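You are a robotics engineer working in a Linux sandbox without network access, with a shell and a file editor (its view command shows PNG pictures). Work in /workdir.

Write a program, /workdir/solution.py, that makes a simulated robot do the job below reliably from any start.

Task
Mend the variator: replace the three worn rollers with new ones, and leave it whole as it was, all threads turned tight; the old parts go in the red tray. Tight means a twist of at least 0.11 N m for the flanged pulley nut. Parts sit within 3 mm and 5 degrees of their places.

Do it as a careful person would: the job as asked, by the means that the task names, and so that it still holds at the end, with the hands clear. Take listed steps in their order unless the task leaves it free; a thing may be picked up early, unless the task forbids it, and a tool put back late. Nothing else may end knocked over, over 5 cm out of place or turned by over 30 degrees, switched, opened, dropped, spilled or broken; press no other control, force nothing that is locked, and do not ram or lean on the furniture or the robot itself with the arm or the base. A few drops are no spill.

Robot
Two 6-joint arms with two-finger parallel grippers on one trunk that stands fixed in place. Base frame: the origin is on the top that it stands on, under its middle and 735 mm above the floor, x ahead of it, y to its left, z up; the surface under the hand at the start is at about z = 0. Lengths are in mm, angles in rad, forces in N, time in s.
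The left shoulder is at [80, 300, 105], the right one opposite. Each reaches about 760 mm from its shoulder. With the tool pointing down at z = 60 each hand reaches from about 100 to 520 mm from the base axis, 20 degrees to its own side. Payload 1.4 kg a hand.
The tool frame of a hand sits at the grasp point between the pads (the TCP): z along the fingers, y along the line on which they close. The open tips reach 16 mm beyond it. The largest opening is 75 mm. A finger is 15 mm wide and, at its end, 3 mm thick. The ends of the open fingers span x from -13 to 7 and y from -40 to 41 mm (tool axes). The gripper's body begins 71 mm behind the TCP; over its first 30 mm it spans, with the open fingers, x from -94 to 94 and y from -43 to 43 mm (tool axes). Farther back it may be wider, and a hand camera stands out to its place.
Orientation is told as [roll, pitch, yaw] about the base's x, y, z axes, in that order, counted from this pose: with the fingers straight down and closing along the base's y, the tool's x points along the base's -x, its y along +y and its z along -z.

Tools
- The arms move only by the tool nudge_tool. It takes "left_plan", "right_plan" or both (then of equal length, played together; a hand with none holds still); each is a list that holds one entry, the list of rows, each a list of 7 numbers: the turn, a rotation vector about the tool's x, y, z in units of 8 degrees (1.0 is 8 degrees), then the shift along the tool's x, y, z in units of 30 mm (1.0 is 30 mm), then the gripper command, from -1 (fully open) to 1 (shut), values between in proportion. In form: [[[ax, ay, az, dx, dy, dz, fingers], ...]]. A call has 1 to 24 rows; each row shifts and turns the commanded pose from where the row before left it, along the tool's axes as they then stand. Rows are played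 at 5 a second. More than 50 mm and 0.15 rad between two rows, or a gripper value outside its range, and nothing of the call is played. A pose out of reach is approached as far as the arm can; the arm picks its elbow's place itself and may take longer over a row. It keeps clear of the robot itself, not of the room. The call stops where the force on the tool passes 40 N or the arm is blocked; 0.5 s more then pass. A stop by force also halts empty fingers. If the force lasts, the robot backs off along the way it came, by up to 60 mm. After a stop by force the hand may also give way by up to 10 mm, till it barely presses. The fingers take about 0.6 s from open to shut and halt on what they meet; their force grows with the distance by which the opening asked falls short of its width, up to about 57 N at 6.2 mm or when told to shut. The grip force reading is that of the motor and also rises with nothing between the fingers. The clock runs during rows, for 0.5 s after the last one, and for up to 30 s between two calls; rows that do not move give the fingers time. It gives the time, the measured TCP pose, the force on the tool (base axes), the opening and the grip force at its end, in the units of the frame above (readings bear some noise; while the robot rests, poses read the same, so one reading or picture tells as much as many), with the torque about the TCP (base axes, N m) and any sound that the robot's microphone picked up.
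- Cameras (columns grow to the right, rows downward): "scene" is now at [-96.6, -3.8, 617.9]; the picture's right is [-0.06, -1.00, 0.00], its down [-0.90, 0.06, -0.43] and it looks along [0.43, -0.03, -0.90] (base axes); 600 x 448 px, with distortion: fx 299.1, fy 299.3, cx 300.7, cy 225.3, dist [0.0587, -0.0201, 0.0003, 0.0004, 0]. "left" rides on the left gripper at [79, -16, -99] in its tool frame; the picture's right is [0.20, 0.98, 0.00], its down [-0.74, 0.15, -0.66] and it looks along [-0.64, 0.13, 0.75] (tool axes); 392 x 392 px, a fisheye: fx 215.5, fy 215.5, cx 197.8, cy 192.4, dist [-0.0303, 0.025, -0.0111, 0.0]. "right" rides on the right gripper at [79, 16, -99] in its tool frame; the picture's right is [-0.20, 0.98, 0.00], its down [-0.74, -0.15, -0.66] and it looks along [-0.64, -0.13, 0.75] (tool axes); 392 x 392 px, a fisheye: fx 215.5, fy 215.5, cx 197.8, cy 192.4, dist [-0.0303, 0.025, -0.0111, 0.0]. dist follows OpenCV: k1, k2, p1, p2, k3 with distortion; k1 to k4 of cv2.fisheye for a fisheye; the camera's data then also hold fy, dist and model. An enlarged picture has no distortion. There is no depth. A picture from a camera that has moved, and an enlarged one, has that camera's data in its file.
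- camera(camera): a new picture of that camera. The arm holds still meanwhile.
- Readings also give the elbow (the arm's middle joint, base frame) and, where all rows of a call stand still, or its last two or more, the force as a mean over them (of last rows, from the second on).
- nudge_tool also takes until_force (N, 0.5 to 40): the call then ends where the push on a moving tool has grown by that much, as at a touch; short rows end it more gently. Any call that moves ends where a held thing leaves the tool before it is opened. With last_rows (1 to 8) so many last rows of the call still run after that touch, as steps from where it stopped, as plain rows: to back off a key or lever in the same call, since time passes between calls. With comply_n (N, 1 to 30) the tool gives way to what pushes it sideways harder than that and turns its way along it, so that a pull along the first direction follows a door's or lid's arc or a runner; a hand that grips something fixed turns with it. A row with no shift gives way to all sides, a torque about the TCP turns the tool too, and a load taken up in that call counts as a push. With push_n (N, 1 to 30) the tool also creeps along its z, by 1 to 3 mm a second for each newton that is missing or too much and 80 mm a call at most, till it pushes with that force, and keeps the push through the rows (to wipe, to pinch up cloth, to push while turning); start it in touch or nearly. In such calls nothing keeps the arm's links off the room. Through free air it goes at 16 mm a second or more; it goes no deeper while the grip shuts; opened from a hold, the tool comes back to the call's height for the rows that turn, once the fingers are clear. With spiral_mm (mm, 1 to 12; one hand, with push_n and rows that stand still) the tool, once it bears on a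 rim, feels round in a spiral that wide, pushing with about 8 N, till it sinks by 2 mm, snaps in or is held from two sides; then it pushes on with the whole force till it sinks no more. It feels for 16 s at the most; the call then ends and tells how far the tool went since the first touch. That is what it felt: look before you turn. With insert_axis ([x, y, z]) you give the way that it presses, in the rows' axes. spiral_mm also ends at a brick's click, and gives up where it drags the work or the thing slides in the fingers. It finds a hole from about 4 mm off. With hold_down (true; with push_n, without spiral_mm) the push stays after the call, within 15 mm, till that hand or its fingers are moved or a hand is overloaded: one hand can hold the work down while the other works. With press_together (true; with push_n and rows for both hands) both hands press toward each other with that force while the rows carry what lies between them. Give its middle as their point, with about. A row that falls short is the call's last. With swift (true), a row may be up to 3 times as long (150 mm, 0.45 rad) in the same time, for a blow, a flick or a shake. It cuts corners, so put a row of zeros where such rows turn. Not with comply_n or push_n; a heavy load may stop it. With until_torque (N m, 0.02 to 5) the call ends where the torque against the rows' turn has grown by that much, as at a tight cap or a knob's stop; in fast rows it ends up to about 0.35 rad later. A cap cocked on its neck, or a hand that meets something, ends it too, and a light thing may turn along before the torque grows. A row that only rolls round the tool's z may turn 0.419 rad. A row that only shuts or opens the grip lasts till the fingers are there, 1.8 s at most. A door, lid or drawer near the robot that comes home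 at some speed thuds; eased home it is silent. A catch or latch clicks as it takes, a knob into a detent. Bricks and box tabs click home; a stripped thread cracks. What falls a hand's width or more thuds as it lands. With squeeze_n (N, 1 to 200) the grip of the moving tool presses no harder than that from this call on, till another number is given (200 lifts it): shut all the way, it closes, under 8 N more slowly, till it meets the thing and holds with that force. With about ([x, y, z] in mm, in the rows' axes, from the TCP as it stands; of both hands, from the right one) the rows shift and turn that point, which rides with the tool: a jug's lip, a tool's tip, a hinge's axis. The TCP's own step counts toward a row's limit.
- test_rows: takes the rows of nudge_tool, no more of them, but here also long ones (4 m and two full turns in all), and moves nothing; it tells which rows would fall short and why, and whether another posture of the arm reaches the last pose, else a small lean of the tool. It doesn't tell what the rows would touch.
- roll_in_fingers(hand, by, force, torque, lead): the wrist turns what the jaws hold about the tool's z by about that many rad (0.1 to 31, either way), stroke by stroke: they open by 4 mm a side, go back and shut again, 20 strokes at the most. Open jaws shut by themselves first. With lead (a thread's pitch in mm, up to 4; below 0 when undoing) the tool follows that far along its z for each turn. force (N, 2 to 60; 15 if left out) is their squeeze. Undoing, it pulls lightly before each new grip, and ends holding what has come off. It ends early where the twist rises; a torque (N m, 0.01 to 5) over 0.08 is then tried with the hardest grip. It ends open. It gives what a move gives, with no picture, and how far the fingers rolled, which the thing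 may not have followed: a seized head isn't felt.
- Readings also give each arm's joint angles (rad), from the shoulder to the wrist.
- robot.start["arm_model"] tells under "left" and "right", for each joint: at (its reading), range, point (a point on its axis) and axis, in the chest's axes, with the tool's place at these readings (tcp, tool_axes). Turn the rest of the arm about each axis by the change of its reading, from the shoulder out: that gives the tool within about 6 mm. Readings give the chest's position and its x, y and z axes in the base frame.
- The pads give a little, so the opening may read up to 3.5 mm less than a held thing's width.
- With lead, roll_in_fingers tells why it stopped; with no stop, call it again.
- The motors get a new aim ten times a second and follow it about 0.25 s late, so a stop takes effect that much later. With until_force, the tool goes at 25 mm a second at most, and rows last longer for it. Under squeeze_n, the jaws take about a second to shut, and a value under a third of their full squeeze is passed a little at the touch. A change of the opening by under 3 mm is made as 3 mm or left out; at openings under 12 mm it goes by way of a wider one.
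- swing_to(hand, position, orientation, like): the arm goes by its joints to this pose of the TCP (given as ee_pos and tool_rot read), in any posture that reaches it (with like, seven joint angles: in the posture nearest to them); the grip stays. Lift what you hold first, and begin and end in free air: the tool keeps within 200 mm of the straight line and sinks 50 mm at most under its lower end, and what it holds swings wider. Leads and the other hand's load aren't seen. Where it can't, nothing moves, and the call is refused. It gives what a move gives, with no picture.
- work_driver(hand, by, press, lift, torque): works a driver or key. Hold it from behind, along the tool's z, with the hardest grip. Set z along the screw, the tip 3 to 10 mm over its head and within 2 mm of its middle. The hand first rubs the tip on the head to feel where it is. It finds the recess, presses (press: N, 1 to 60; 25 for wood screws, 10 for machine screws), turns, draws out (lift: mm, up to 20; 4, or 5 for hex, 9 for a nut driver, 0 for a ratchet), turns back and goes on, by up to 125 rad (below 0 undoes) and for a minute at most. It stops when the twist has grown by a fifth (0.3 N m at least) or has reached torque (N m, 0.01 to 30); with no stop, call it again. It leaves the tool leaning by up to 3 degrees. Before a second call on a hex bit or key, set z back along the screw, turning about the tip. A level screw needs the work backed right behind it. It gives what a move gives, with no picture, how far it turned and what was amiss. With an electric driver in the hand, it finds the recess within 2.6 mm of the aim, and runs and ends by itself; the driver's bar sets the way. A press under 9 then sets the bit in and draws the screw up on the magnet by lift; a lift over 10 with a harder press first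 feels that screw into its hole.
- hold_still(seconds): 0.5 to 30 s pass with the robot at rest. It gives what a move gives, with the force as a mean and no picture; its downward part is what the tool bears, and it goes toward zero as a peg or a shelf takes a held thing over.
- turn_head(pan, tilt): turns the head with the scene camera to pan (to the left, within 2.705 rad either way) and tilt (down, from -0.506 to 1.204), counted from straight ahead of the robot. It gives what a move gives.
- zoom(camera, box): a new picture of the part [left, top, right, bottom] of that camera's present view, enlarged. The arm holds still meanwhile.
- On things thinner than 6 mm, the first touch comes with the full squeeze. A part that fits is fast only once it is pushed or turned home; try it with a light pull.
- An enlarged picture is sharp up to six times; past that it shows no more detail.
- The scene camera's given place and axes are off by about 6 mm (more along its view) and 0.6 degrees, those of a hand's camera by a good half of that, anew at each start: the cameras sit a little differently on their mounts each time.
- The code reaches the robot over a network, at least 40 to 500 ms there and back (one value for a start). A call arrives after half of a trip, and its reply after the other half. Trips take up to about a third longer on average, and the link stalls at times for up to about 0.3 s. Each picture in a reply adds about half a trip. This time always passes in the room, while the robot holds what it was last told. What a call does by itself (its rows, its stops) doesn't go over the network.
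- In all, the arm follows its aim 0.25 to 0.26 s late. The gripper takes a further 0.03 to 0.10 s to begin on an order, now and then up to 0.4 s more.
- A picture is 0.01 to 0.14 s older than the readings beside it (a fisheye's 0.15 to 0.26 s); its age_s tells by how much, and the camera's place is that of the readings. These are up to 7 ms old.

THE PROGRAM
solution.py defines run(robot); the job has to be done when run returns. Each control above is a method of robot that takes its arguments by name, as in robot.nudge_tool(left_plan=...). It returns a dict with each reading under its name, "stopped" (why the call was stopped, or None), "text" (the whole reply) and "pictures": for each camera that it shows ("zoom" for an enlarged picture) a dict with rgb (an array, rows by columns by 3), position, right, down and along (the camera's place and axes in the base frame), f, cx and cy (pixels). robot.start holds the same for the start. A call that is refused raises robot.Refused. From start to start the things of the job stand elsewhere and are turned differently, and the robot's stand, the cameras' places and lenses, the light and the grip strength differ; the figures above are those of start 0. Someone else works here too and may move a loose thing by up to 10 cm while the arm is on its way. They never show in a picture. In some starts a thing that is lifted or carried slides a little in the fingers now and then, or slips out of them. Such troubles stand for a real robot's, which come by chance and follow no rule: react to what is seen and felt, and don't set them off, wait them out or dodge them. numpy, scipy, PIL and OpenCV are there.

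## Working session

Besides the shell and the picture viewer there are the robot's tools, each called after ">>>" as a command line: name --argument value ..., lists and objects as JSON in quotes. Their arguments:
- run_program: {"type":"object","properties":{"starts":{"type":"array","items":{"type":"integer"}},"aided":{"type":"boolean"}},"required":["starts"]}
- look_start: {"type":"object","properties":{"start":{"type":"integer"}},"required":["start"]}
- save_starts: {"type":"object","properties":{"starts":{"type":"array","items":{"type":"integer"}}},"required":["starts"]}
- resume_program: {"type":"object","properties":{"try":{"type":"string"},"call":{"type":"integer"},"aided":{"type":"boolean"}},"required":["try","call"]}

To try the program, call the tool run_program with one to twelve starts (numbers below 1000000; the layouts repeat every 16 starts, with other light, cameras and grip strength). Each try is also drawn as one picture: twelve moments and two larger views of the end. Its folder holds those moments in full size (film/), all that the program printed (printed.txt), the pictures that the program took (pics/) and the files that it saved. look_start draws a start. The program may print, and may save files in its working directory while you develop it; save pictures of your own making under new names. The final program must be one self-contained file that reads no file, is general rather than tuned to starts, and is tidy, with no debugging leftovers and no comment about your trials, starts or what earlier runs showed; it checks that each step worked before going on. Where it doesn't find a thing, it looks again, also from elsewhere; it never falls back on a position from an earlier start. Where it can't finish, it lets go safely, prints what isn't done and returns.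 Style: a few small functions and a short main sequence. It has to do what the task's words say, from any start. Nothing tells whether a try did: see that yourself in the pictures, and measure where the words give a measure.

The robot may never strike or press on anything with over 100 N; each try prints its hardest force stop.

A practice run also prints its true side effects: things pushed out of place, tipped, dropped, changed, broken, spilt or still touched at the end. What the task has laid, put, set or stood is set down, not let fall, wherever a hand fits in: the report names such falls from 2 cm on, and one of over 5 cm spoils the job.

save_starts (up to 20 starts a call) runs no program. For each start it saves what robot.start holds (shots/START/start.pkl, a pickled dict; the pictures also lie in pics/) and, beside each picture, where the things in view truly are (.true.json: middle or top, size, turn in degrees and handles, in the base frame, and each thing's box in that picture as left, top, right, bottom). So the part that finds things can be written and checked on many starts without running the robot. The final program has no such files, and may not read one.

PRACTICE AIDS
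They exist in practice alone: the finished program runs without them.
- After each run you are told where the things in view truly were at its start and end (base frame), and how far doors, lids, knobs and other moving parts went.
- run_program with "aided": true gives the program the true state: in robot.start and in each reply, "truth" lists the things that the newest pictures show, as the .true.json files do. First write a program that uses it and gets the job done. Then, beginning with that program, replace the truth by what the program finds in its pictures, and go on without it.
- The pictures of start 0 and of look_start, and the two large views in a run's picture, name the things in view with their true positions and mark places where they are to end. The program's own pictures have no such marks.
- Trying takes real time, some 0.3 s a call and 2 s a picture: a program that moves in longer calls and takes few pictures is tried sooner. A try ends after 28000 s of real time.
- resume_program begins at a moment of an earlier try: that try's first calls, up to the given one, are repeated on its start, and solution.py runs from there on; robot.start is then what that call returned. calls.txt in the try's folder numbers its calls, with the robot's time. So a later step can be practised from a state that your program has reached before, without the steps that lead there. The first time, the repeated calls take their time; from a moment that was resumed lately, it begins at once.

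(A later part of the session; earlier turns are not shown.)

>>> run_program --starts '[106,107,108,109,110,111,112,113,114,115,116,117]'

```text
start 106: the program ran to its end; ended at 945 s after 481 calls; force stops 0; side effects: none; picture: runs/035_start106/film.png
truly, at the start (base frame, mm): finned sheave middle [275.0, 30.0, 33.0], turned -90.0 degrees; sliding sheave middle [275.0, 30.0, 67.0], turned -90.0 degrees; green roller middle [158.0, 59.0, 10.0], turned 0.0 degrees; green roller middle [145.0, -33.0, 10.0], turned -20.0 degrees; green roller middle [151.0, 107.0, 10.0], turned 2.0 degrees; dark ramp plate middle [274.0, 30.0, 89.0], turned -90.0 degrees; flanged pulley nut middle [275.0, 30.0, 108.0], turned -90.0 degrees; red tray top [245.0, -122.0, 4.0], turned -97.0 degrees; new spark plug middle [360.0, 310.0, 39.0], turned -90.0 degrees; red plug boot middle [362.0, 360.0, 40.0], turned 0.0 degrees; thick head washer middle [285.0, 310.0, 27.0], turned -90.0 degrees; tall head nut middle [370.0, 410.0, 32.0], turned -90.0 degrees; thick head washer middle [285.0, 360.0, 27.0], turned -90.0 degrees; tall head nut middle [325.0, 410.0, 32.0], turned -90.0 degrees; wooden peg board middle [300.0, 385.0, 15.0], turned -90.0 degrees; thick head washer middle [285.0, 410.0, 27.0], turned -90.0 degrees
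truly, at the end (base frame, mm): finned sheave middle [275.0, 30.0, 33.0], turned -90.0 degrees; sliding sheave middle [275.0, 30.0, 67.0], turned -92.0 degrees; dark ramp plate middle [274.0, 30.0, 89.0], turned -92.0 degrees; flanged pulley nut middle [275.0, 30.0, 108.0], turned -43.0 degrees; worn roller middle [266.0, -146.0, 14.0], turned 175.0 degrees; worn roller middle [238.0, -124.0, 14.0], turned 46.0 degrees; worn roller middle [273.0, -112.0, 14.0], turned 43.0 degrees; red tray top [245.0, -122.0, 4.0], turned -97.0 degrees; new spark plug middle [360.0, 310.0, 39.0], turned -90.0 degrees; red plug boot middle [362.0, 360.0, 40.0], turned 0.0 degrees; thick head washer middle [285.0, 310.0, 27.0], turned -90.0 degrees; tall head nut middle [370.0, 410.0, 32.0], turned -90.0 degrees; thick head washer middle [285.0, 360.0, 27.0], turned -90.0 degrees; tall head nut middle [325.0, 410.0, 32.0], turned -90.0 degrees; wooden peg board middle [300.0, 385.0, 15.0], turned -90.0 degrees; thick head washer middle [285.0, 410.0, 27.0], turned -90.0 degrees
The variator is mended.

start 107: the program ran to its end; ended at 1009 s after 503 calls; force stops 0; side effects: none; picture: runs/035_start107/film.png
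truly, at the start (base frame, mm): finned sheave middle [275.0, -20.0, 33.0], turned -90.0 degrees; sliding sheave middle [275.0, -20.0, 67.0], turned -90.0 degrees; green roller middle [146.0, -40.0, 10.0], turned 50.0 degrees; green roller middle [368.0, 55.0, 10.0], turned -156.0 degrees; green roller middle [93.0, 138.0, 10.0], turned -99.0 degrees; dark ramp plate middle [274.0, -20.0, 89.0], turned -90.0 degrees; flanged pulley nut middle [275.0, -20.0, 108.0], turned -90.0 degrees; red tray top [210.0, -217.0, 4.0], turned -108.0 degrees; red plug boot middle [362.0, 310.0, 40.0], turned 0.0 degrees; new spark plug middle [360.0, 260.0, 39.0], turned -90.0 degrees; tall head nut middle [370.0, 360.0, 32.0], turned -90.0 degrees; tall head nut middle [325.0, 360.0, 32.0], turned -90.0 degrees; thick head washer middle [285.0, 310.0, 27.0], turned -90.0 degrees; tall head nut middle [370.0, 410.0, 32.0], turned -90.0 degrees; thick head washer middle [285.0, 260.0, 27.0], turned -90.0 degrees; wooden peg board middle [300.0, 335.0, 15.0], turned -90.0 degrees
truly, at the end (base frame, mm): finned sheave middle [275.0, -20.0, 33.0], turned -90.0 degrees; sliding sheave middle [275.0, -20.0, 67.0], turned -90.0 degrees; green roller middle [275.0, -50.0, 70.0], turned 90.0 degrees; dark ramp plate middle [275.0, -20.0, 89.0], turned -89.0 degrees; flanged pulley nut middle [275.0, -20.0, 108.0], turned 52.0 degrees; worn roller middle [244.0, -212.0, 14.0], turned -154.0 degrees; worn roller middle [213.0, -220.0, 14.0], turned 69.0 degrees; worn roller middle [186.0, -199.0, 14.0], turned 80.0 degrees; red tray top [210.0, -217.0, 4.0], turned -108.0 degrees; red plug boot middle [362.0, 310.0, 40.0], turned 0.0 degrees; new spark plug middle [360.0, 260.0, 39.0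], turned -90.0 degrees; tall head nut middle [370.0, 360.0, 32.0], turned -90.0 degrees; tall head nut middle [325.0, 360.0, 32.0], turned -90.0 degrees; thick head washer middle [285.0, 310.0, 27.0], turned -90.0 degrees; tall head nut middle [370.0, 410.0, 32.0], turned -90.0 degrees; thick head washer middle [285.0, 260.0, 27.0], turned -90.0 degrees
The variator is mended.

start 108: the program ran to its end; ended at 1120 s after 527 calls; force stops 0; side effects: none; picture: runs/035_start108/film.png
truly, at the start (base frame, mm): finned sheave middle [225.0, 30.0, 33.0], turned -90.0 degrees; sliding sheave middle [225.0, 30.0, 67.0], turned -90.0 degrees; green roller middle [160.0, 253.0, 8.0], turned -138.0 degrees; green roller middle [292.0, 194.0, 20.0], turned 86.0 degrees; green roller middle [72.0, 132.0, 10.0], turned -138.0 degrees; dark ramp plate middle [224.0, 30.0, 89.0], turned -90.0 degrees; flanged pulley nut middle [225.0, 30.0, 108.0], turned -90.0 degrees; red tray top [282.0, -141.0, 4.0], turned -91.0 degrees; new spark plug middle [310.0, 310.0, 39.0], turned -90.0 degrees; red plug boot middle [312.0, 360.0, 40.0], turned 0.0 degrees; tall head nut middle [320.0, 410.0, 32.0], turned -90.0 degrees; thick head washer middle [235.0, 310.0, 27.0], turned -90.0 degrees; tall head nut middle [275.0, 410.0, 32.0], turned -90.0 degrees; thick head washer middle [235.0, 360.0, 27.0], turned -90.0 degrees; tall head nut middle [320.0, 460.0, 32.0], turned -90.0 degrees; wooden peg board middle [250.0, 385.0, 15.0], turned -90.0 degrees
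truly, at the end (base frame, mm): finned sheave middle [225.0, 30.0, 33.0], turned -90.0 degrees; sliding sheave middle [225.0, 30.0, 67.0], turned -90.0 degrees; green roller middle [200.0, 44.0, 70.0], turned 150.0 degrees; dark ramp plate middle [224.0, 31.0, 89.0], turned -90.0 degrees; flanged pulley nut middle [225.0, 30.0, 108.0], turned 59.0 degrees; worn roller middle [255.0, -128.0, 14.0], turned -99.0 degrees; worn roller middle [272.0, -147.0, 14.0], turned 37.0 degrees; worn roller middle [307.0, -131.0, 14.0], turned 35.0 degrees; red tray top [282.0, -141.0, 4.0], turned -91.0 degrees; new spark plug middle [310.0, 310.0, 39.0], turned -90.0 degrees; red plug boot middle [312.0, 360.0, 40.0], turned 0.0 degrees; tall head nut middle [320.0, 410.0, 32.0], turned -90.0 degrees; thick head washer middle [235.0, 310.0, 27.0], turned -90.0 degrees; tall head nut middle [275.0, 410.0, 32.0], turned -90.0 degrees; thick head washer middle [235.0, 360.0, 27.0], turned -90.0 degrees; tall head nut middle [320.0, 460.0, 32.0], turned -90.0 degrees
The variator is mended.

start 109: the program ran to its end; ended at 951 s after 489 calls; force stops 0; side effects: none; picture: runs/035_start109/film.png
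truly, at the start (base frame, mm): finned sheave middle [275.0, 30.0, 33.0], turned -90.0 degrees; sliding sheave middle [275.0, 30.0, 67.0], turned -90.0 degrees; green roller middle [281.0, 158.0, 20.0], turned 106.0 degrees; green roller middle [405.0, 227.0, 10.0], turned -110.0 degrees; green roller middle [380.0, -47.0, 10.0], turned -133.0 degrees; dark ramp plate middle [274.0, 30.0, 89.0], turned -90.0 degrees; flanged pulley nut middle [275.0, 30.0, 108.0], turned -90.0 degrees; red tray top [297.0, -148.0, 4.0], turned -87.0 degrees; new spark plug middle [360.0, 310.0, 39.0], turned -90.0 degrees; red plug boot middle [362.0, 360.0, 40.0], turned 0.0 degrees; thick head washer middle [285.0, 310.0, 27.0], turned -90.0 degrees; tall head nut middle [370.0, 410.0, 32.0], turned -90.0 degrees; thick head washer middle [285.0, 360.0, 27.0], turned -90.0 degrees; tall head nut middle [325.0, 410.0, 32.0], turned -90.0 degrees; wooden peg board middle [300.0, 385.0, 15.0], turned -90.0 degrees; thick head washer middle [285.0, 410.0, 27.0], turned -90.0 degrees
truly, at the end (base frame, mm): finned sheave middle [275.0, 30.0, 33.0], turned -90.0 degrees; sliding sheave middle [275.0, 30.0, 67.0], turned -90.0 degrees; green roller middle [300.0, 45.0, 70.0], turned -149.0 degrees; green roller middle [250.0, 45.0, 70.0], turned -30.0 degrees; green roller middle [275.0, 0.0, 70.0], turned -90.0 degrees; dark ramp plate middle [274.0, 31.0, 89.0], turned -89.0 degrees; flanged pulley nut middle [275.0, 30.0, 108.0], turned 3.0 degrees; worn roller middle [322.0, -169.0, 14.0], turned -153.0 degrees; worn roller middle [288.0, -150.0, 14.0], turned 34.0 degrees; worn roller middle [316.0, -134.0, 14.0], turned 33.0 degrees; red tray top [297.0, -148.0, 4.0],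 turned -87.0 degrees; new spark plug middle [360.0, 310.0, 39.0], turned -90.0 degrees; red plug boot middle [362.0, 360.0, 40.0], turned 0.0 degrees; tall head nut middle [370.0, 410.0, 32.0], turned -90.0 degrees; thick head washer middle [285.0, 310.0, 27.0], turned -90.0 degrees; thick head washer middle [285.0, 360.0, 27.0], turned -90.0 degrees
The variator is mended.

start 110: the program ran to its end; ended at 1021 s after 510 calls; force stops 0; side effects: none; picture: runs/035_start110/film.png
truly, at the start (base frame, mm): finned sheave middle [225.0, -70.0, 33.0], turned -90.0 degrees; sliding sheave middle [225.0, -70.0, 67.0], turned -90.0 degrees; green roller middle [84.0, 17.0, 10.0], turned 18.0 degrees; green roller middle [362.0, -60.0, 10.0], turned 73.0 degrees; green roller middle [112.0, 100.0, 10.0], turned -42.0 degrees; dark ramp plate middle [224.0, -70.0, 89.0], turned -90.0 degrees; flanged pulley nut middle [225.0, -70.0, 108.0], turned -90.0 degrees; red tray top [272.0, -224.0, 4.0], turned -88.0 degrees; tall head nut middle [320.0, 310.0, 32.0], turned -90.0 degrees; red plug boot middle [312.0, 260.0, 40.0], turned 0.0 degrees; tall head nut middle [320.0, 360.0, 32.0], turned -90.0 degrees; new spark plug middle [310.0, 210.0, 39.0], turned -90.0 degrees; tall head nut middle [275.0, 310.0, 32.0], turned -90.0 degrees; tall head nut middle [275.0, 360.0, 32.0], turned -90.0 degrees; wooden peg board middle [250.0, 285.0, 15.0], turned -90.0 degrees; red tray middle [272.0, -224.0, 14.0], turned -88.0 degrees
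truly, at the end (base frame, mm): finned sheave middle [225.0, -70.0, 33.0], turned -90.0 degrees; sliding sheave middle [225.0, -70.0, 67.0], turned -89.0 degrees; dark ramp plate middle [225.0, -70.0, 89.0], turned -90.0 degrees; flanged pulley nut middle [225.0, -70.0, 108.0], turned 56.0 degrees; worn roller middle [297.0, -245.0, 14.0], turned -164.0 degrees; worn roller middle [266.0, -228.0, 14.0], turned 22.0 degrees; worn roller middle [294.0, -209.0, 14.0], turned 23.0 degrees; red tray top [272.0, -224.0, 4.0], turned -88.0 degrees; tall head nut middle [320.0, 310.0, 32.0], turned -90.0 degrees; red plug boot middle [312.0, 260.0, 40.0], turned 0.0 degrees; tall head nut middle [320.0, 360.0, 32.0], turned -90.0 degrees; new spark plug middle [310.0, 210.0, 39.0], turned -90.0 degrees; tall head nut middle [275.0, 310.0, 32.0], turned -90.0 degrees; tall head nut middle [275.0, 360.0, 32.0], turned -90.0 degrees; wooden peg board middle [250.0, 285.0, 15.0], turned -90.0 degrees; thick head washer middle [235.0, 310.0, 27.0], turned -90.0 degrees
The variator is mended.

start 111: the program ran to its end; ended at 998 s after 496 calls; force stops 0; side effects: none; picture: runs/035_start111/film.png
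truly, at the start (base frame, mm): finned sheave middle [275.0, 30.0, 33.0], turned -90.0 degrees; sliding sheave middle [275.0, 30.0, 67.0], turned -90.0 degrees; green roller middle [414.0, 60.0, 10.0], turned 117.0 degrees; green roller middle [156.0, 48.0, 10.0], turned 31.0 degrees; green roller middle [65.0, 124.0, 10.0], turned 110.0 degrees; dark ramp plate middle [274.0, 30.0, 89.0], turned -90.0 degrees; flanged pulley nut middle [275.0, 30.0, 108.0], turned -90.0 degrees; red tray top [266.0, -150.0, 4.0], turned -118.0 degrees; new spark plug middle [360.0, 310.0, 39.0], turned -90.0 degrees; red plug boot middle [362.0, 360.0, 40.0], turned 0.0 degrees; thick head washer middle [285.0, 310.0, 27.0], turned -90.0 degrees; tall head nut middle [370.0, 410.0, 32.0], turned -90.0 degrees; thick head washer middle [285.0, 360.0, 27.0], turned -90.0 degrees; tall head nut middle [325.0, 410.0, 32.0], turned -90.0 degrees; wooden peg board middle [300.0, 385.0, 15.0], turned -90.0 degrees; thick head washer middle [285.0, 410.0, 27.0], turned -90.0 degrees
truly, at the end (base frame, mm): finned sheave middle [275.0, 30.0, 33.0], turned -90.0 degrees; sliding sheave middle [275.0, 30.0, 67.0], turned -90.0 degrees; green roller middle [301.0, 45.0, 70.0], turned -150.0 degrees; dark ramp plate middle [275.0, 30.0, 89.0], turned -90.0 degrees; flanged pulley nut middle [275.0, 30.0, 108.0], turned 67.0 degrees; worn roller middle [248.0, -129.0, 14.0], turned -138.0 degrees; worn roller middle [262.0, -154.0, 14.0], turned 35.0 degrees; worn roller middle [295.0, -147.0, 14.0], turned 31.0 degrees; red tray top [266.0, -150.0, 4.0], turned -118.0 degrees; new spark plug middle [360.0, 310.0, 39.0], turned -90.0 degrees; red plug boot middle [362.0, 360.0, 40.0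], turned 0.0 degrees; thick head washer middle [285.0, 310.0, 27.0], turned -90.0 degrees; tall head nut middle [370.0, 410.0, 32.0], turned -90.0 degrees; thick head washer middle [285.0, 360.0, 27.0], turned -90.0 degrees; tall head nut middle [325.0, 410.0, 32.0], turned -90.0 degrees; wooden peg board middle [300.0, 385.0, 15.0], turned -90.0 degrees
The variator is mended.

start 112: the program ran to its end; ended at 1045 s after 556 calls; force stops 0; side effects: none; picture: runs/035_start112/film.png
truly, at the start (base frame, mm): finned sheave middle [225.0, 30.0, 33.0], turned -90.0 degrees; sliding sheave middle [225.0, 30.0, 67.0], turned -90.0 degrees; green roller middle [348.0, 93.0, 10.0], turned -156.0 degrees; green roller middle [339.0, 137.0, 8.0], turned 68.0 degrees; green roller middle [65.0, 63.0, 10.0], turned 146.0 degrees; dark ramp plate middle [224.0, 30.0, 89.0], turned -90.0 degrees; flanged pulley nut middle [225.0, 30.0, 108.0], turned -90.0 degrees; red tray top [290.0, -164.0, 4.0], turned -83.0 degrees; new spark plug middle [310.0, 310.0, 39.0], turned -90.0 degrees; red plug boot middle [312.0, 360.0, 40.0], turned 0.0 degrees; tall head nut middle [320.0, 410.0, 32.0], turned -90.0 degrees; thick head washer middle [235.0, 310.0, 27.0], turned -90.0 degrees; tall head nut middle [275.0, 410.0, 32.0], turned -90.0 degrees; thick head washer middle [235.0, 360.0, 27.0], turned -90.0 degrees; tall head nut middle [320.0, 460.0, 32.0], turned -90.0 degrees; wooden peg board middle [250.0, 385.0, 15.0], turned -90.0 degrees
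truly, at the end (base frame, mm): finned sheave middle [225.0, 30.0, 33.0], turned -90.0 degrees; sliding sheave middle [225.0, 30.0, 67.0], turned -90.0 degrees; green roller middle [225.0, 1.0, 70.0], turned -90.0 degrees; green roller middle [250.0, 44.0, 70.0], turned 31.0 degrees; dark ramp plate middle [225.0, 30.0, 89.0], turned -89.0 degrees; flanged pulley nut middle [225.0, 30.0, 108.0], turned 60.0 degrees; worn roller middle [316.0, -181.0, 14.0], turned 164.0 degrees; worn roller middle [286.0, -166.0, 14.0], turned 32.0 degrees; worn roller middle [315.0, -147.0, 14.0], turned 31.0 degrees; red tray top [290.0, -164.0, 4.0], turned -83.0 degrees; new spark plug middle [310.0, 310.0, 39.0], turned -90.0 degrees; red plug boot middle [312.0, 360.0, 40.0], turned 0.0 degrees; tall head nut middle [320.0, 410.0, 32.0], turned -90.0 degrees; thick head washer middle [235.0, 310.0, 27.0], turned -90.0 degrees; tall head nut middle [275.0, 410.0, 32.0], turned -90.0 degrees; red tray middle [290.0, -164.0, 14.0], turned -83.0 degrees
A try failed: the new roller slipped out of the left hand.
A try failed: the left hand did not get where it should.
The variator is mended.

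start 113: the program ran to its end; ended at 975 s after 494 calls; force stops 0; side effects: none; picture: runs/035_start113/film.png
truly, at the start (base frame, mm): finned sheave middle [225.0, 30.0, 33.0], turned -90.0 degrees; sliding sheave middle [225.0, 30.0, 67.0], turned -90.0 degrees; green roller middle [152.0, 169.0, 20.0], turned 26.0 degrees; green roller middle [325.0, 66.0, 10.0], turned -89.0 degrees; green roller middle [107.0, 93.0, 10.0], turned 4.0 degrees; dark ramp plate middle [224.0, 30.0, 89.0], turned -90.0 degrees; flanged pulley nut middle [225.0, 30.0, 108.0], turned -90.0 degrees; red tray top [260.0, -143.0, 4.0], turned -87.0 degrees; new spark plug middle [310.0, 310.0, 39.0], turned -90.0 degrees; red plug boot middle [312.0, 360.0, 40.0], turned 0.0 degrees; tall head nut middle [320.0, 410.0, 32.0], turned -90.0 degrees; thick head washer middle [235.0, 310.0, 27.0], turned -90.0 degrees; tall head nut middle [275.0, 410.0, 32.0], turned -90.0 degrees; thick head washer middle [235.0, 360.0, 27.0], turned -90.0 degrees; tall head nut middle [320.0, 460.0, 32.0], turned -90.0 degrees; wooden peg board middle [250.0, 385.0, 15.0], turned -90.0 degrees
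truly, at the end (base frame, mm): finned sheave middle [225.0, 30.0, 33.0], turned -90.0 degrees; sliding sheave middle [225.0, 30.0, 67.0], turned -89.0 degrees; green roller middle [251.0, 45.0, 70.0], turned 31.0 degrees; dark ramp plate middle [225.0, 30.0, 89.0], turned -89.0 degrees; flanged pulley nut middle [225.0, 30.0, 108.0], turned 58.0 degrees; worn roller middle [230.0, -132.0, 14.0], turned -59.0 degrees; worn roller middle [257.0, -144.0, 14.0], turned 36.0 degrees; worn roller middle [287.0, -129.0, 14.0], turned 35.0 degrees; red tray top [260.0, -143.0, 4.0], turned -87.0 degrees; new spark plug middle [310.0, 310.0, 39.0], turned -90.0 degrees; red plug boot middle [312.0, 360.0, 40.0], turned 0.0 degrees; tall head nut middle [320.0, 410.0, 32.0], turned -90.0 degrees; thick head washer middle [235.0, 310.0, 27.0], turned -90.0 degrees; tall head nut middle [275.0, 410.0, 32.0], turned -90.0 degrees; thick head washer middle [235.0, 360.0, 27.0], turned -90.0 degrees; wooden peg board middle [250.0, 385.0, 15.0], turned -90.0 degrees
The variator is mended.

start 114: the program ran to its end; ended at 995 s after 504 calls; force stops 0; side effects: none; picture: runs/035_start114/film.png
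truly, at the start (base frame, mm): finned sheave middle [275.0, -20.0, 33.0], turned -90.0 degrees; sliding sheave middle [275.0, -20.0, 67.0], turned -90.0 degrees; green roller middle [358.0, 122.0, 20.0], turned -140.0 degrees; green roller middle [121.0, 27.0, 10.0], turned -85.0 degrees; green roller middle [422.0, 55.0, 10.0], turned -131.0 degrees; dark ramp plate middle [274.0, -20.0, 89.0], turned -90.0 degrees; flanged pulley nut middle [275.0, -20.0, 108.0], turned -90.0 degrees; red tray top [245.0, -203.0, 4.0], turned -118.0 degrees; red plug boot middle [362.0, 310.0, 40.0], turned 0.0 degrees; new spark plug middle [360.0, 260.0, 39.0], turned -90.0 degrees; tall head nut middle [370.0, 360.0, 32.0], turned -90.0 degrees; tall head nut middle [325.0, 360.0, 32.0], turned -90.0 degrees; thick head washer middle [285.0, 310.0, 27.0], turned -90.0 degrees; tall head nut middle [370.0, 410.0, 32.0], turned -90.0 degrees; thick head washer middle [285.0, 260.0, 27.0], turned -90.0 degrees; wooden peg board middle [300.0, 335.0, 15.0], turned -90.0 degrees
truly, at the end (base frame, mm): finned sheave middle [275.0, -20.0, 33.0], turned -90.0 degrees; sliding sheave middle [275.0, -20.0, 67.0], turned -90.0 degrees; green roller middle [249.0, -5.0, 70.0], turned 150.0 degrees; green roller middle [300.0, -6.0, 70.0], turned -151.0 degrees; dark ramp plate middle [274.0, -20.0, 89.0], turned -89.0 degrees; flanged pulley nut middle [275.0, -20.0, 108.0], turned 52.0 degrees; worn roller middle [278.0, -200.0, 14.0], turned -156.0 degrees; worn roller middle [241.0, -200.0, 14.0], turned 29.0 degrees; worn roller middle [260.0, -228.0, 14.0], turned 21.0 degrees; red tray top [245.0, -203.0, 4.0], turned -118.0 degrees; red plug boot middle [362.0, 310.0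, 40.0], turned 0.0 degrees; new spark plug middle [360.0, 260.0, 39.0], turned -90.0 degrees; tall head nut middle [370.0, 360.0, 32.0], turned -90.0 degrees; tall head nut middle [325.0, 360.0, 32.0], turned -90.0 degrees; thick head washer middle [285.0, 310.0, 27.0], turned -90.0 degrees; thick head washer middle [285.0, 260.0, 27.0], turned -90.0 degrees
A try failed: the left camera does not show the new roller where it should be.
The variator is mended.

start 115: the program ran to its end; ended at 1145 s after 544 calls; force stops 0; side effects: none; picture: runs/035_start115/film.png
truly, at the start (base frame, mm): finned sheave middle [275.0, 30.0, 33.0], turned -90.0 degrees; sliding sheave middle [275.0, 30.0, 67.0], turned -90.0 degrees; green roller middle [151.0, 35.0, 10.0], turned -35.0 degrees; green roller middle [123.0, 227.0, 20.0], turned 109.0 degrees; green roller middle [387.0, 203.0, 10.0], turned 163.0 degrees; dark ramp plate middle [274.0, 30.0, 89.0], turned -90.0 degrees; flanged pulley nut middle [275.0, 30.0, 108.0], turned -90.0 degrees; red tray top [267.0, -160.0, 4.0], turned -121.0 degrees; new spark plug middle [360.0, 310.0, 39.0], turned -90.0 degrees; red plug boot middle [362.0, 360.0, 40.0], turned 0.0 degrees; thick head washer middle [285.0, 310.0, 27.0], turned -90.0 degrees; tall head nut middle [370.0, 410.0, 32.0], turned -90.0 degrees; thick head washer middle [285.0, 360.0, 27.0], turned -90.0 degrees; tall head nut middle [325.0, 410.0, 32.0], turned -90.0 degrees; wooden peg board middle [300.0, 385.0, 15.0], turned -90.0 degrees; thick head washer middle [285.0, 410.0, 27.0], turned -90.0 degrees
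truly, at the end (base frame, mm): finned sheave middle [275.0, 30.0, 33.0], turned -90.0 degrees; sliding sheave middle [275.0, 30.0, 67.0], turned -90.0 degrees; green roller middle [301.0, 45.0, 70.0], turned -150.0 degrees; dark ramp plate middle [274.0, 30.0, 89.0], turned -91.0 degrees; flanged pulley nut middle [275.0, 30.0, 108.0], turned 68.0 degrees; worn roller middle [254.0, -130.0, 14.0], turned -100.0 degrees; worn roller middle [261.0, -157.0, 14.0], turned 35.0 degrees; worn roller middle [282.0, -183.0, 14.0], turned 26.0 degrees; red tray top [267.0, -160.0, 4.0], turned -121.0 degrees; new spark plug middle [360.0, 310.0, 39.0], turned -90.0 degrees; red plug boot middle [362.0, 360.0, 40.0], turned 0.0 degrees; thick head washer middle [285.0, 310.0, 27.0], turned -90.0 degrees; tall head nut middle [370.0, 410.0, 32.0], turned -90.0 degrees; thick head washer middle [285.0, 360.0, 27.0], turned -90.0 degrees; tall head nut middle [325.0, 410.0, 32.0], turned -90.0 degrees; wooden peg board middle [300.0, 385.0, 15.0], turned -90.0 degrees
The variator is mended.

start 116: the program ran to its end; ended at 1080 s after 509 calls; force stops 0; side effects: none; picture: runs/035_start116/film.png
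truly, at the start (base frame, mm): finned sheave middle [275.0, -20.0, 33.0], turned -90.0 degrees; sliding sheave middle [275.0, -20.0, 67.0], turned -90.0 degrees; green roller middle [379.0, -39.0, 10.0], turned -71.0 degrees; green roller middle [167.0, 210.0, 10.0], turned -16.0 degrees; green roller middle [130.0, 35.0, 10.0], turned -37.0 degrees; dark ramp plate middle [274.0, -20.0, 89.0], turned -90.0 degrees; flanged pulley nut middle [275.0, -20.0, 108.0], turned -90.0 degrees; red tray top [324.0, -192.0, 4.0], turned -110.0 degrees; red plug boot middle [362.0, 310.0, 40.0], turned 0.0 degrees; new spark plug middle [360.0, 260.0, 39.0], turned -90.0 degrees; tall head nut middle [370.0, 360.0, 32.0], turned -90.0 degrees; tall head nut middle [325.0, 360.0, 32.0], turned -90.0 degrees; thick head washer middle [285.0, 310.0, 27.0], turned -90.0 degrees; tall head nut middle [370.0, 410.0, 32.0], turned -90.0 degrees; thick head washer middle [285.0, 260.0, 27.0], turned -90.0 degrees; wooden peg board middle [300.0, 335.0, 15.0], turned -90.0 degrees
truly, at the end (base frame, mm): finned sheave middle [275.0, -20.0, 33.0], turned -90.0 degrees; sliding sheave middle [275.0, -20.0, 67.0], turned -90.0 degrees; green roller middle [275.0, -50.0, 70.0], turned 90.0 degrees; dark ramp plate middle [275.0, -20.0, 89.0], turned -90.0 degrees; flanged pulley nut middle [275.0, -20.0, 108.0], turned 52.0 degrees; worn roller middle [340.0, -219.0, 14.0], turned -123.0 degrees; worn roller middle [316.0, -193.0, 14.0], turned 22.0 degrees; worn roller middle [352.0, -186.0, 14.0], turned 22.0 degrees; red tray top [324.0, -192.0, 4.0], turned -110.0 degrees; red plug boot middle [362.0, 310.0, 40.0], turned 0.0 degrees; new spark plug middle [360.0, 260.0,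 39.0], turned -90.0 degrees; tall head nut middle [370.0, 360.0, 32.0], turned -90.0 degrees; tall head nut middle [325.0, 360.0, 32.0], turned -90.0 degrees; thick head washer middle [285.0, 310.0, 27.0], turned -90.0 degrees; thick head washer middle [285.0, 260.0, 27.0], turned -90.0 degrees; tall head nut middle [370.0, 410.0, 32.0], turned -90.0 degrees
The variator is mended.

start 117: the program ran to its end; ended at 980 s after 508 calls; force stops 0; side effects: none; picture: runs/035_start117/film.png
truly, at the start (base frame, mm): finned sheave middle [275.0, -20.0, 33.0], turned -90.0 degrees; sliding sheave middle [275.0, -20.0, 67.0], turned -90.0 degrees; green roller middle [354.0, -117.0, 10.0], turned 31.0 degrees; green roller middle [149.0, 170.0, 20.0], turned -71.0 degrees; green roller middle [318.0, 163.0, 10.0], turned 162.0 degrees; dark ramp plate middle [274.0, -20.0, 89.0], turned -90.0 degrees; flanged pulley nut middle [275.0, -20.0, 108.0], turned -90.0 degrees; red tray top [294.0, -213.0, 4.0], turned -89.0 degrees; red plug boot middle [362.0, 310.0, 40.0], turned 0.0 degrees; new spark plug middle [360.0, 260.0, 39.0], turned -90.0 degrees; tall head nut middle [370.0, 360.0, 32.0], turned -90.0 degrees; tall head nut middle [325.0, 360.0, 32.0], turned -90.0 degrees; tall head nut middle [370.0, 410.0, 32.0], turned -90.0 degrees; thick head washer middle [285.0, 310.0, 27.0], turned -90.0 degrees; thick head washer middle [285.0, 260.0, 27.0], turned -90.0 degrees; wooden peg board middle [300.0, 335.0, 15.0], turned -90.0 degrees
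truly, at the end (base frame, mm): finned sheave middle [275.0, -20.0, 33.0], turned -90.0 degrees; sliding sheave middle [275.0, -20.0, 67.0], turned -92.0 degrees; green roller middle [251.0, -5.0, 70.0], turned 147.0 degrees; dark ramp plate middle [274.0, -20.0, 89.0], turned -93.0 degrees; flanged pulley nut middle [275.0, -20.0, 108.0], turned -128.0 degrees; worn roller middle [318.0, -234.0, 14.0], turned -166.0 degrees; worn roller middle [285.0, -215.0, 14.0], turned 23.0 degrees; worn roller middle [317.0, -198.0, 14.0], turned 21.0 degrees; red tray top [294.0, -213.0, 4.0], turned -89.0 degrees; red plug boot middle [362.0, 310.0, 40.0], turned 0.0 degrees; new spark plug middle [360.0, 260.0, 39.0], turned -90.0 degrees; tall head nut middle [370.0, 360.0, 32.0], turned -90.0 degrees; tall head nut middle [325.0, 360.0, 32.0], turned -90.0 degrees; thick head washer middle [285.0, 260.0, 27.0], turned -90.0 degrees; thick head washer middle [285.0, 310.0, 27.0], turned -90.0 degrees; wooden peg board middle [300.0, 335.0, 15.0], turned -90.0 degrees
A try failed: the right camera does not show the ramp plate where it should be.
The variator is mended.
```

```bash
cd /workdir; ls runs/035_start112 runs/035_start112/film | head -40
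```

```text
runs/035_start112:
calls.txt
film
film.png
pics
printed.txt
solution.py

runs/035_start112/film:
00_0s.png
01_36s.png
02_77s.png
03_125s.png
04_181s.png
05_257s.png
06_325s.png
07_453s.png
08_624s.png
09_772s.png
10_915s.png
11_1045s.png
```

View /workdir/runs/035_start112/film.png

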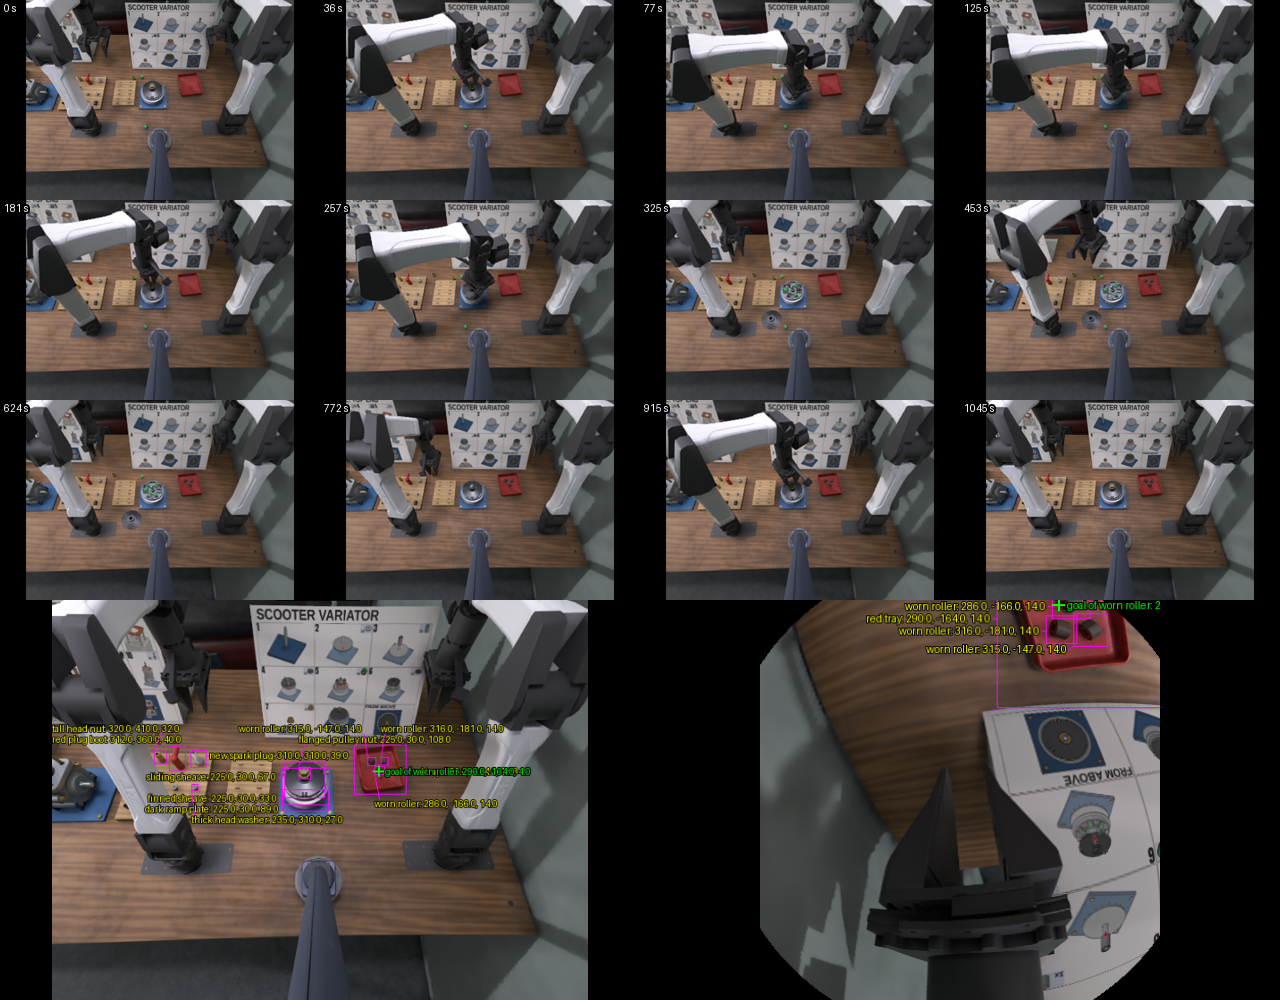

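```bash
cd /workdir
for s in 112 114 117; do echo == $s; cat runs/035_start$s/printed.txt; done; grep -n -i "left the tool\|stopped" runs/035_start112/calls.txt | head; sed -n 1,3p runs/035_start112/calls.txt | cut -c1-250; ls runs/035_start112/pics | wc -l; df -h /workdir | tail -1
```

```text
== 112
A try failed: the new roller slipped out of the left hand.
A try failed: the left hand did not get where it should.
The variator is mended.
== 114
A try failed: the left camera does not show the new roller where it should be.
The variator is mended.
== 117
A try failed: the right camera does not show the ramp plate where it should be.
The variator is mended.
1 0.1 s camera
2 0.2 s zoom
3 2.9 s zoom
330
/dev/vda        252G   16G   66G  19% /
```

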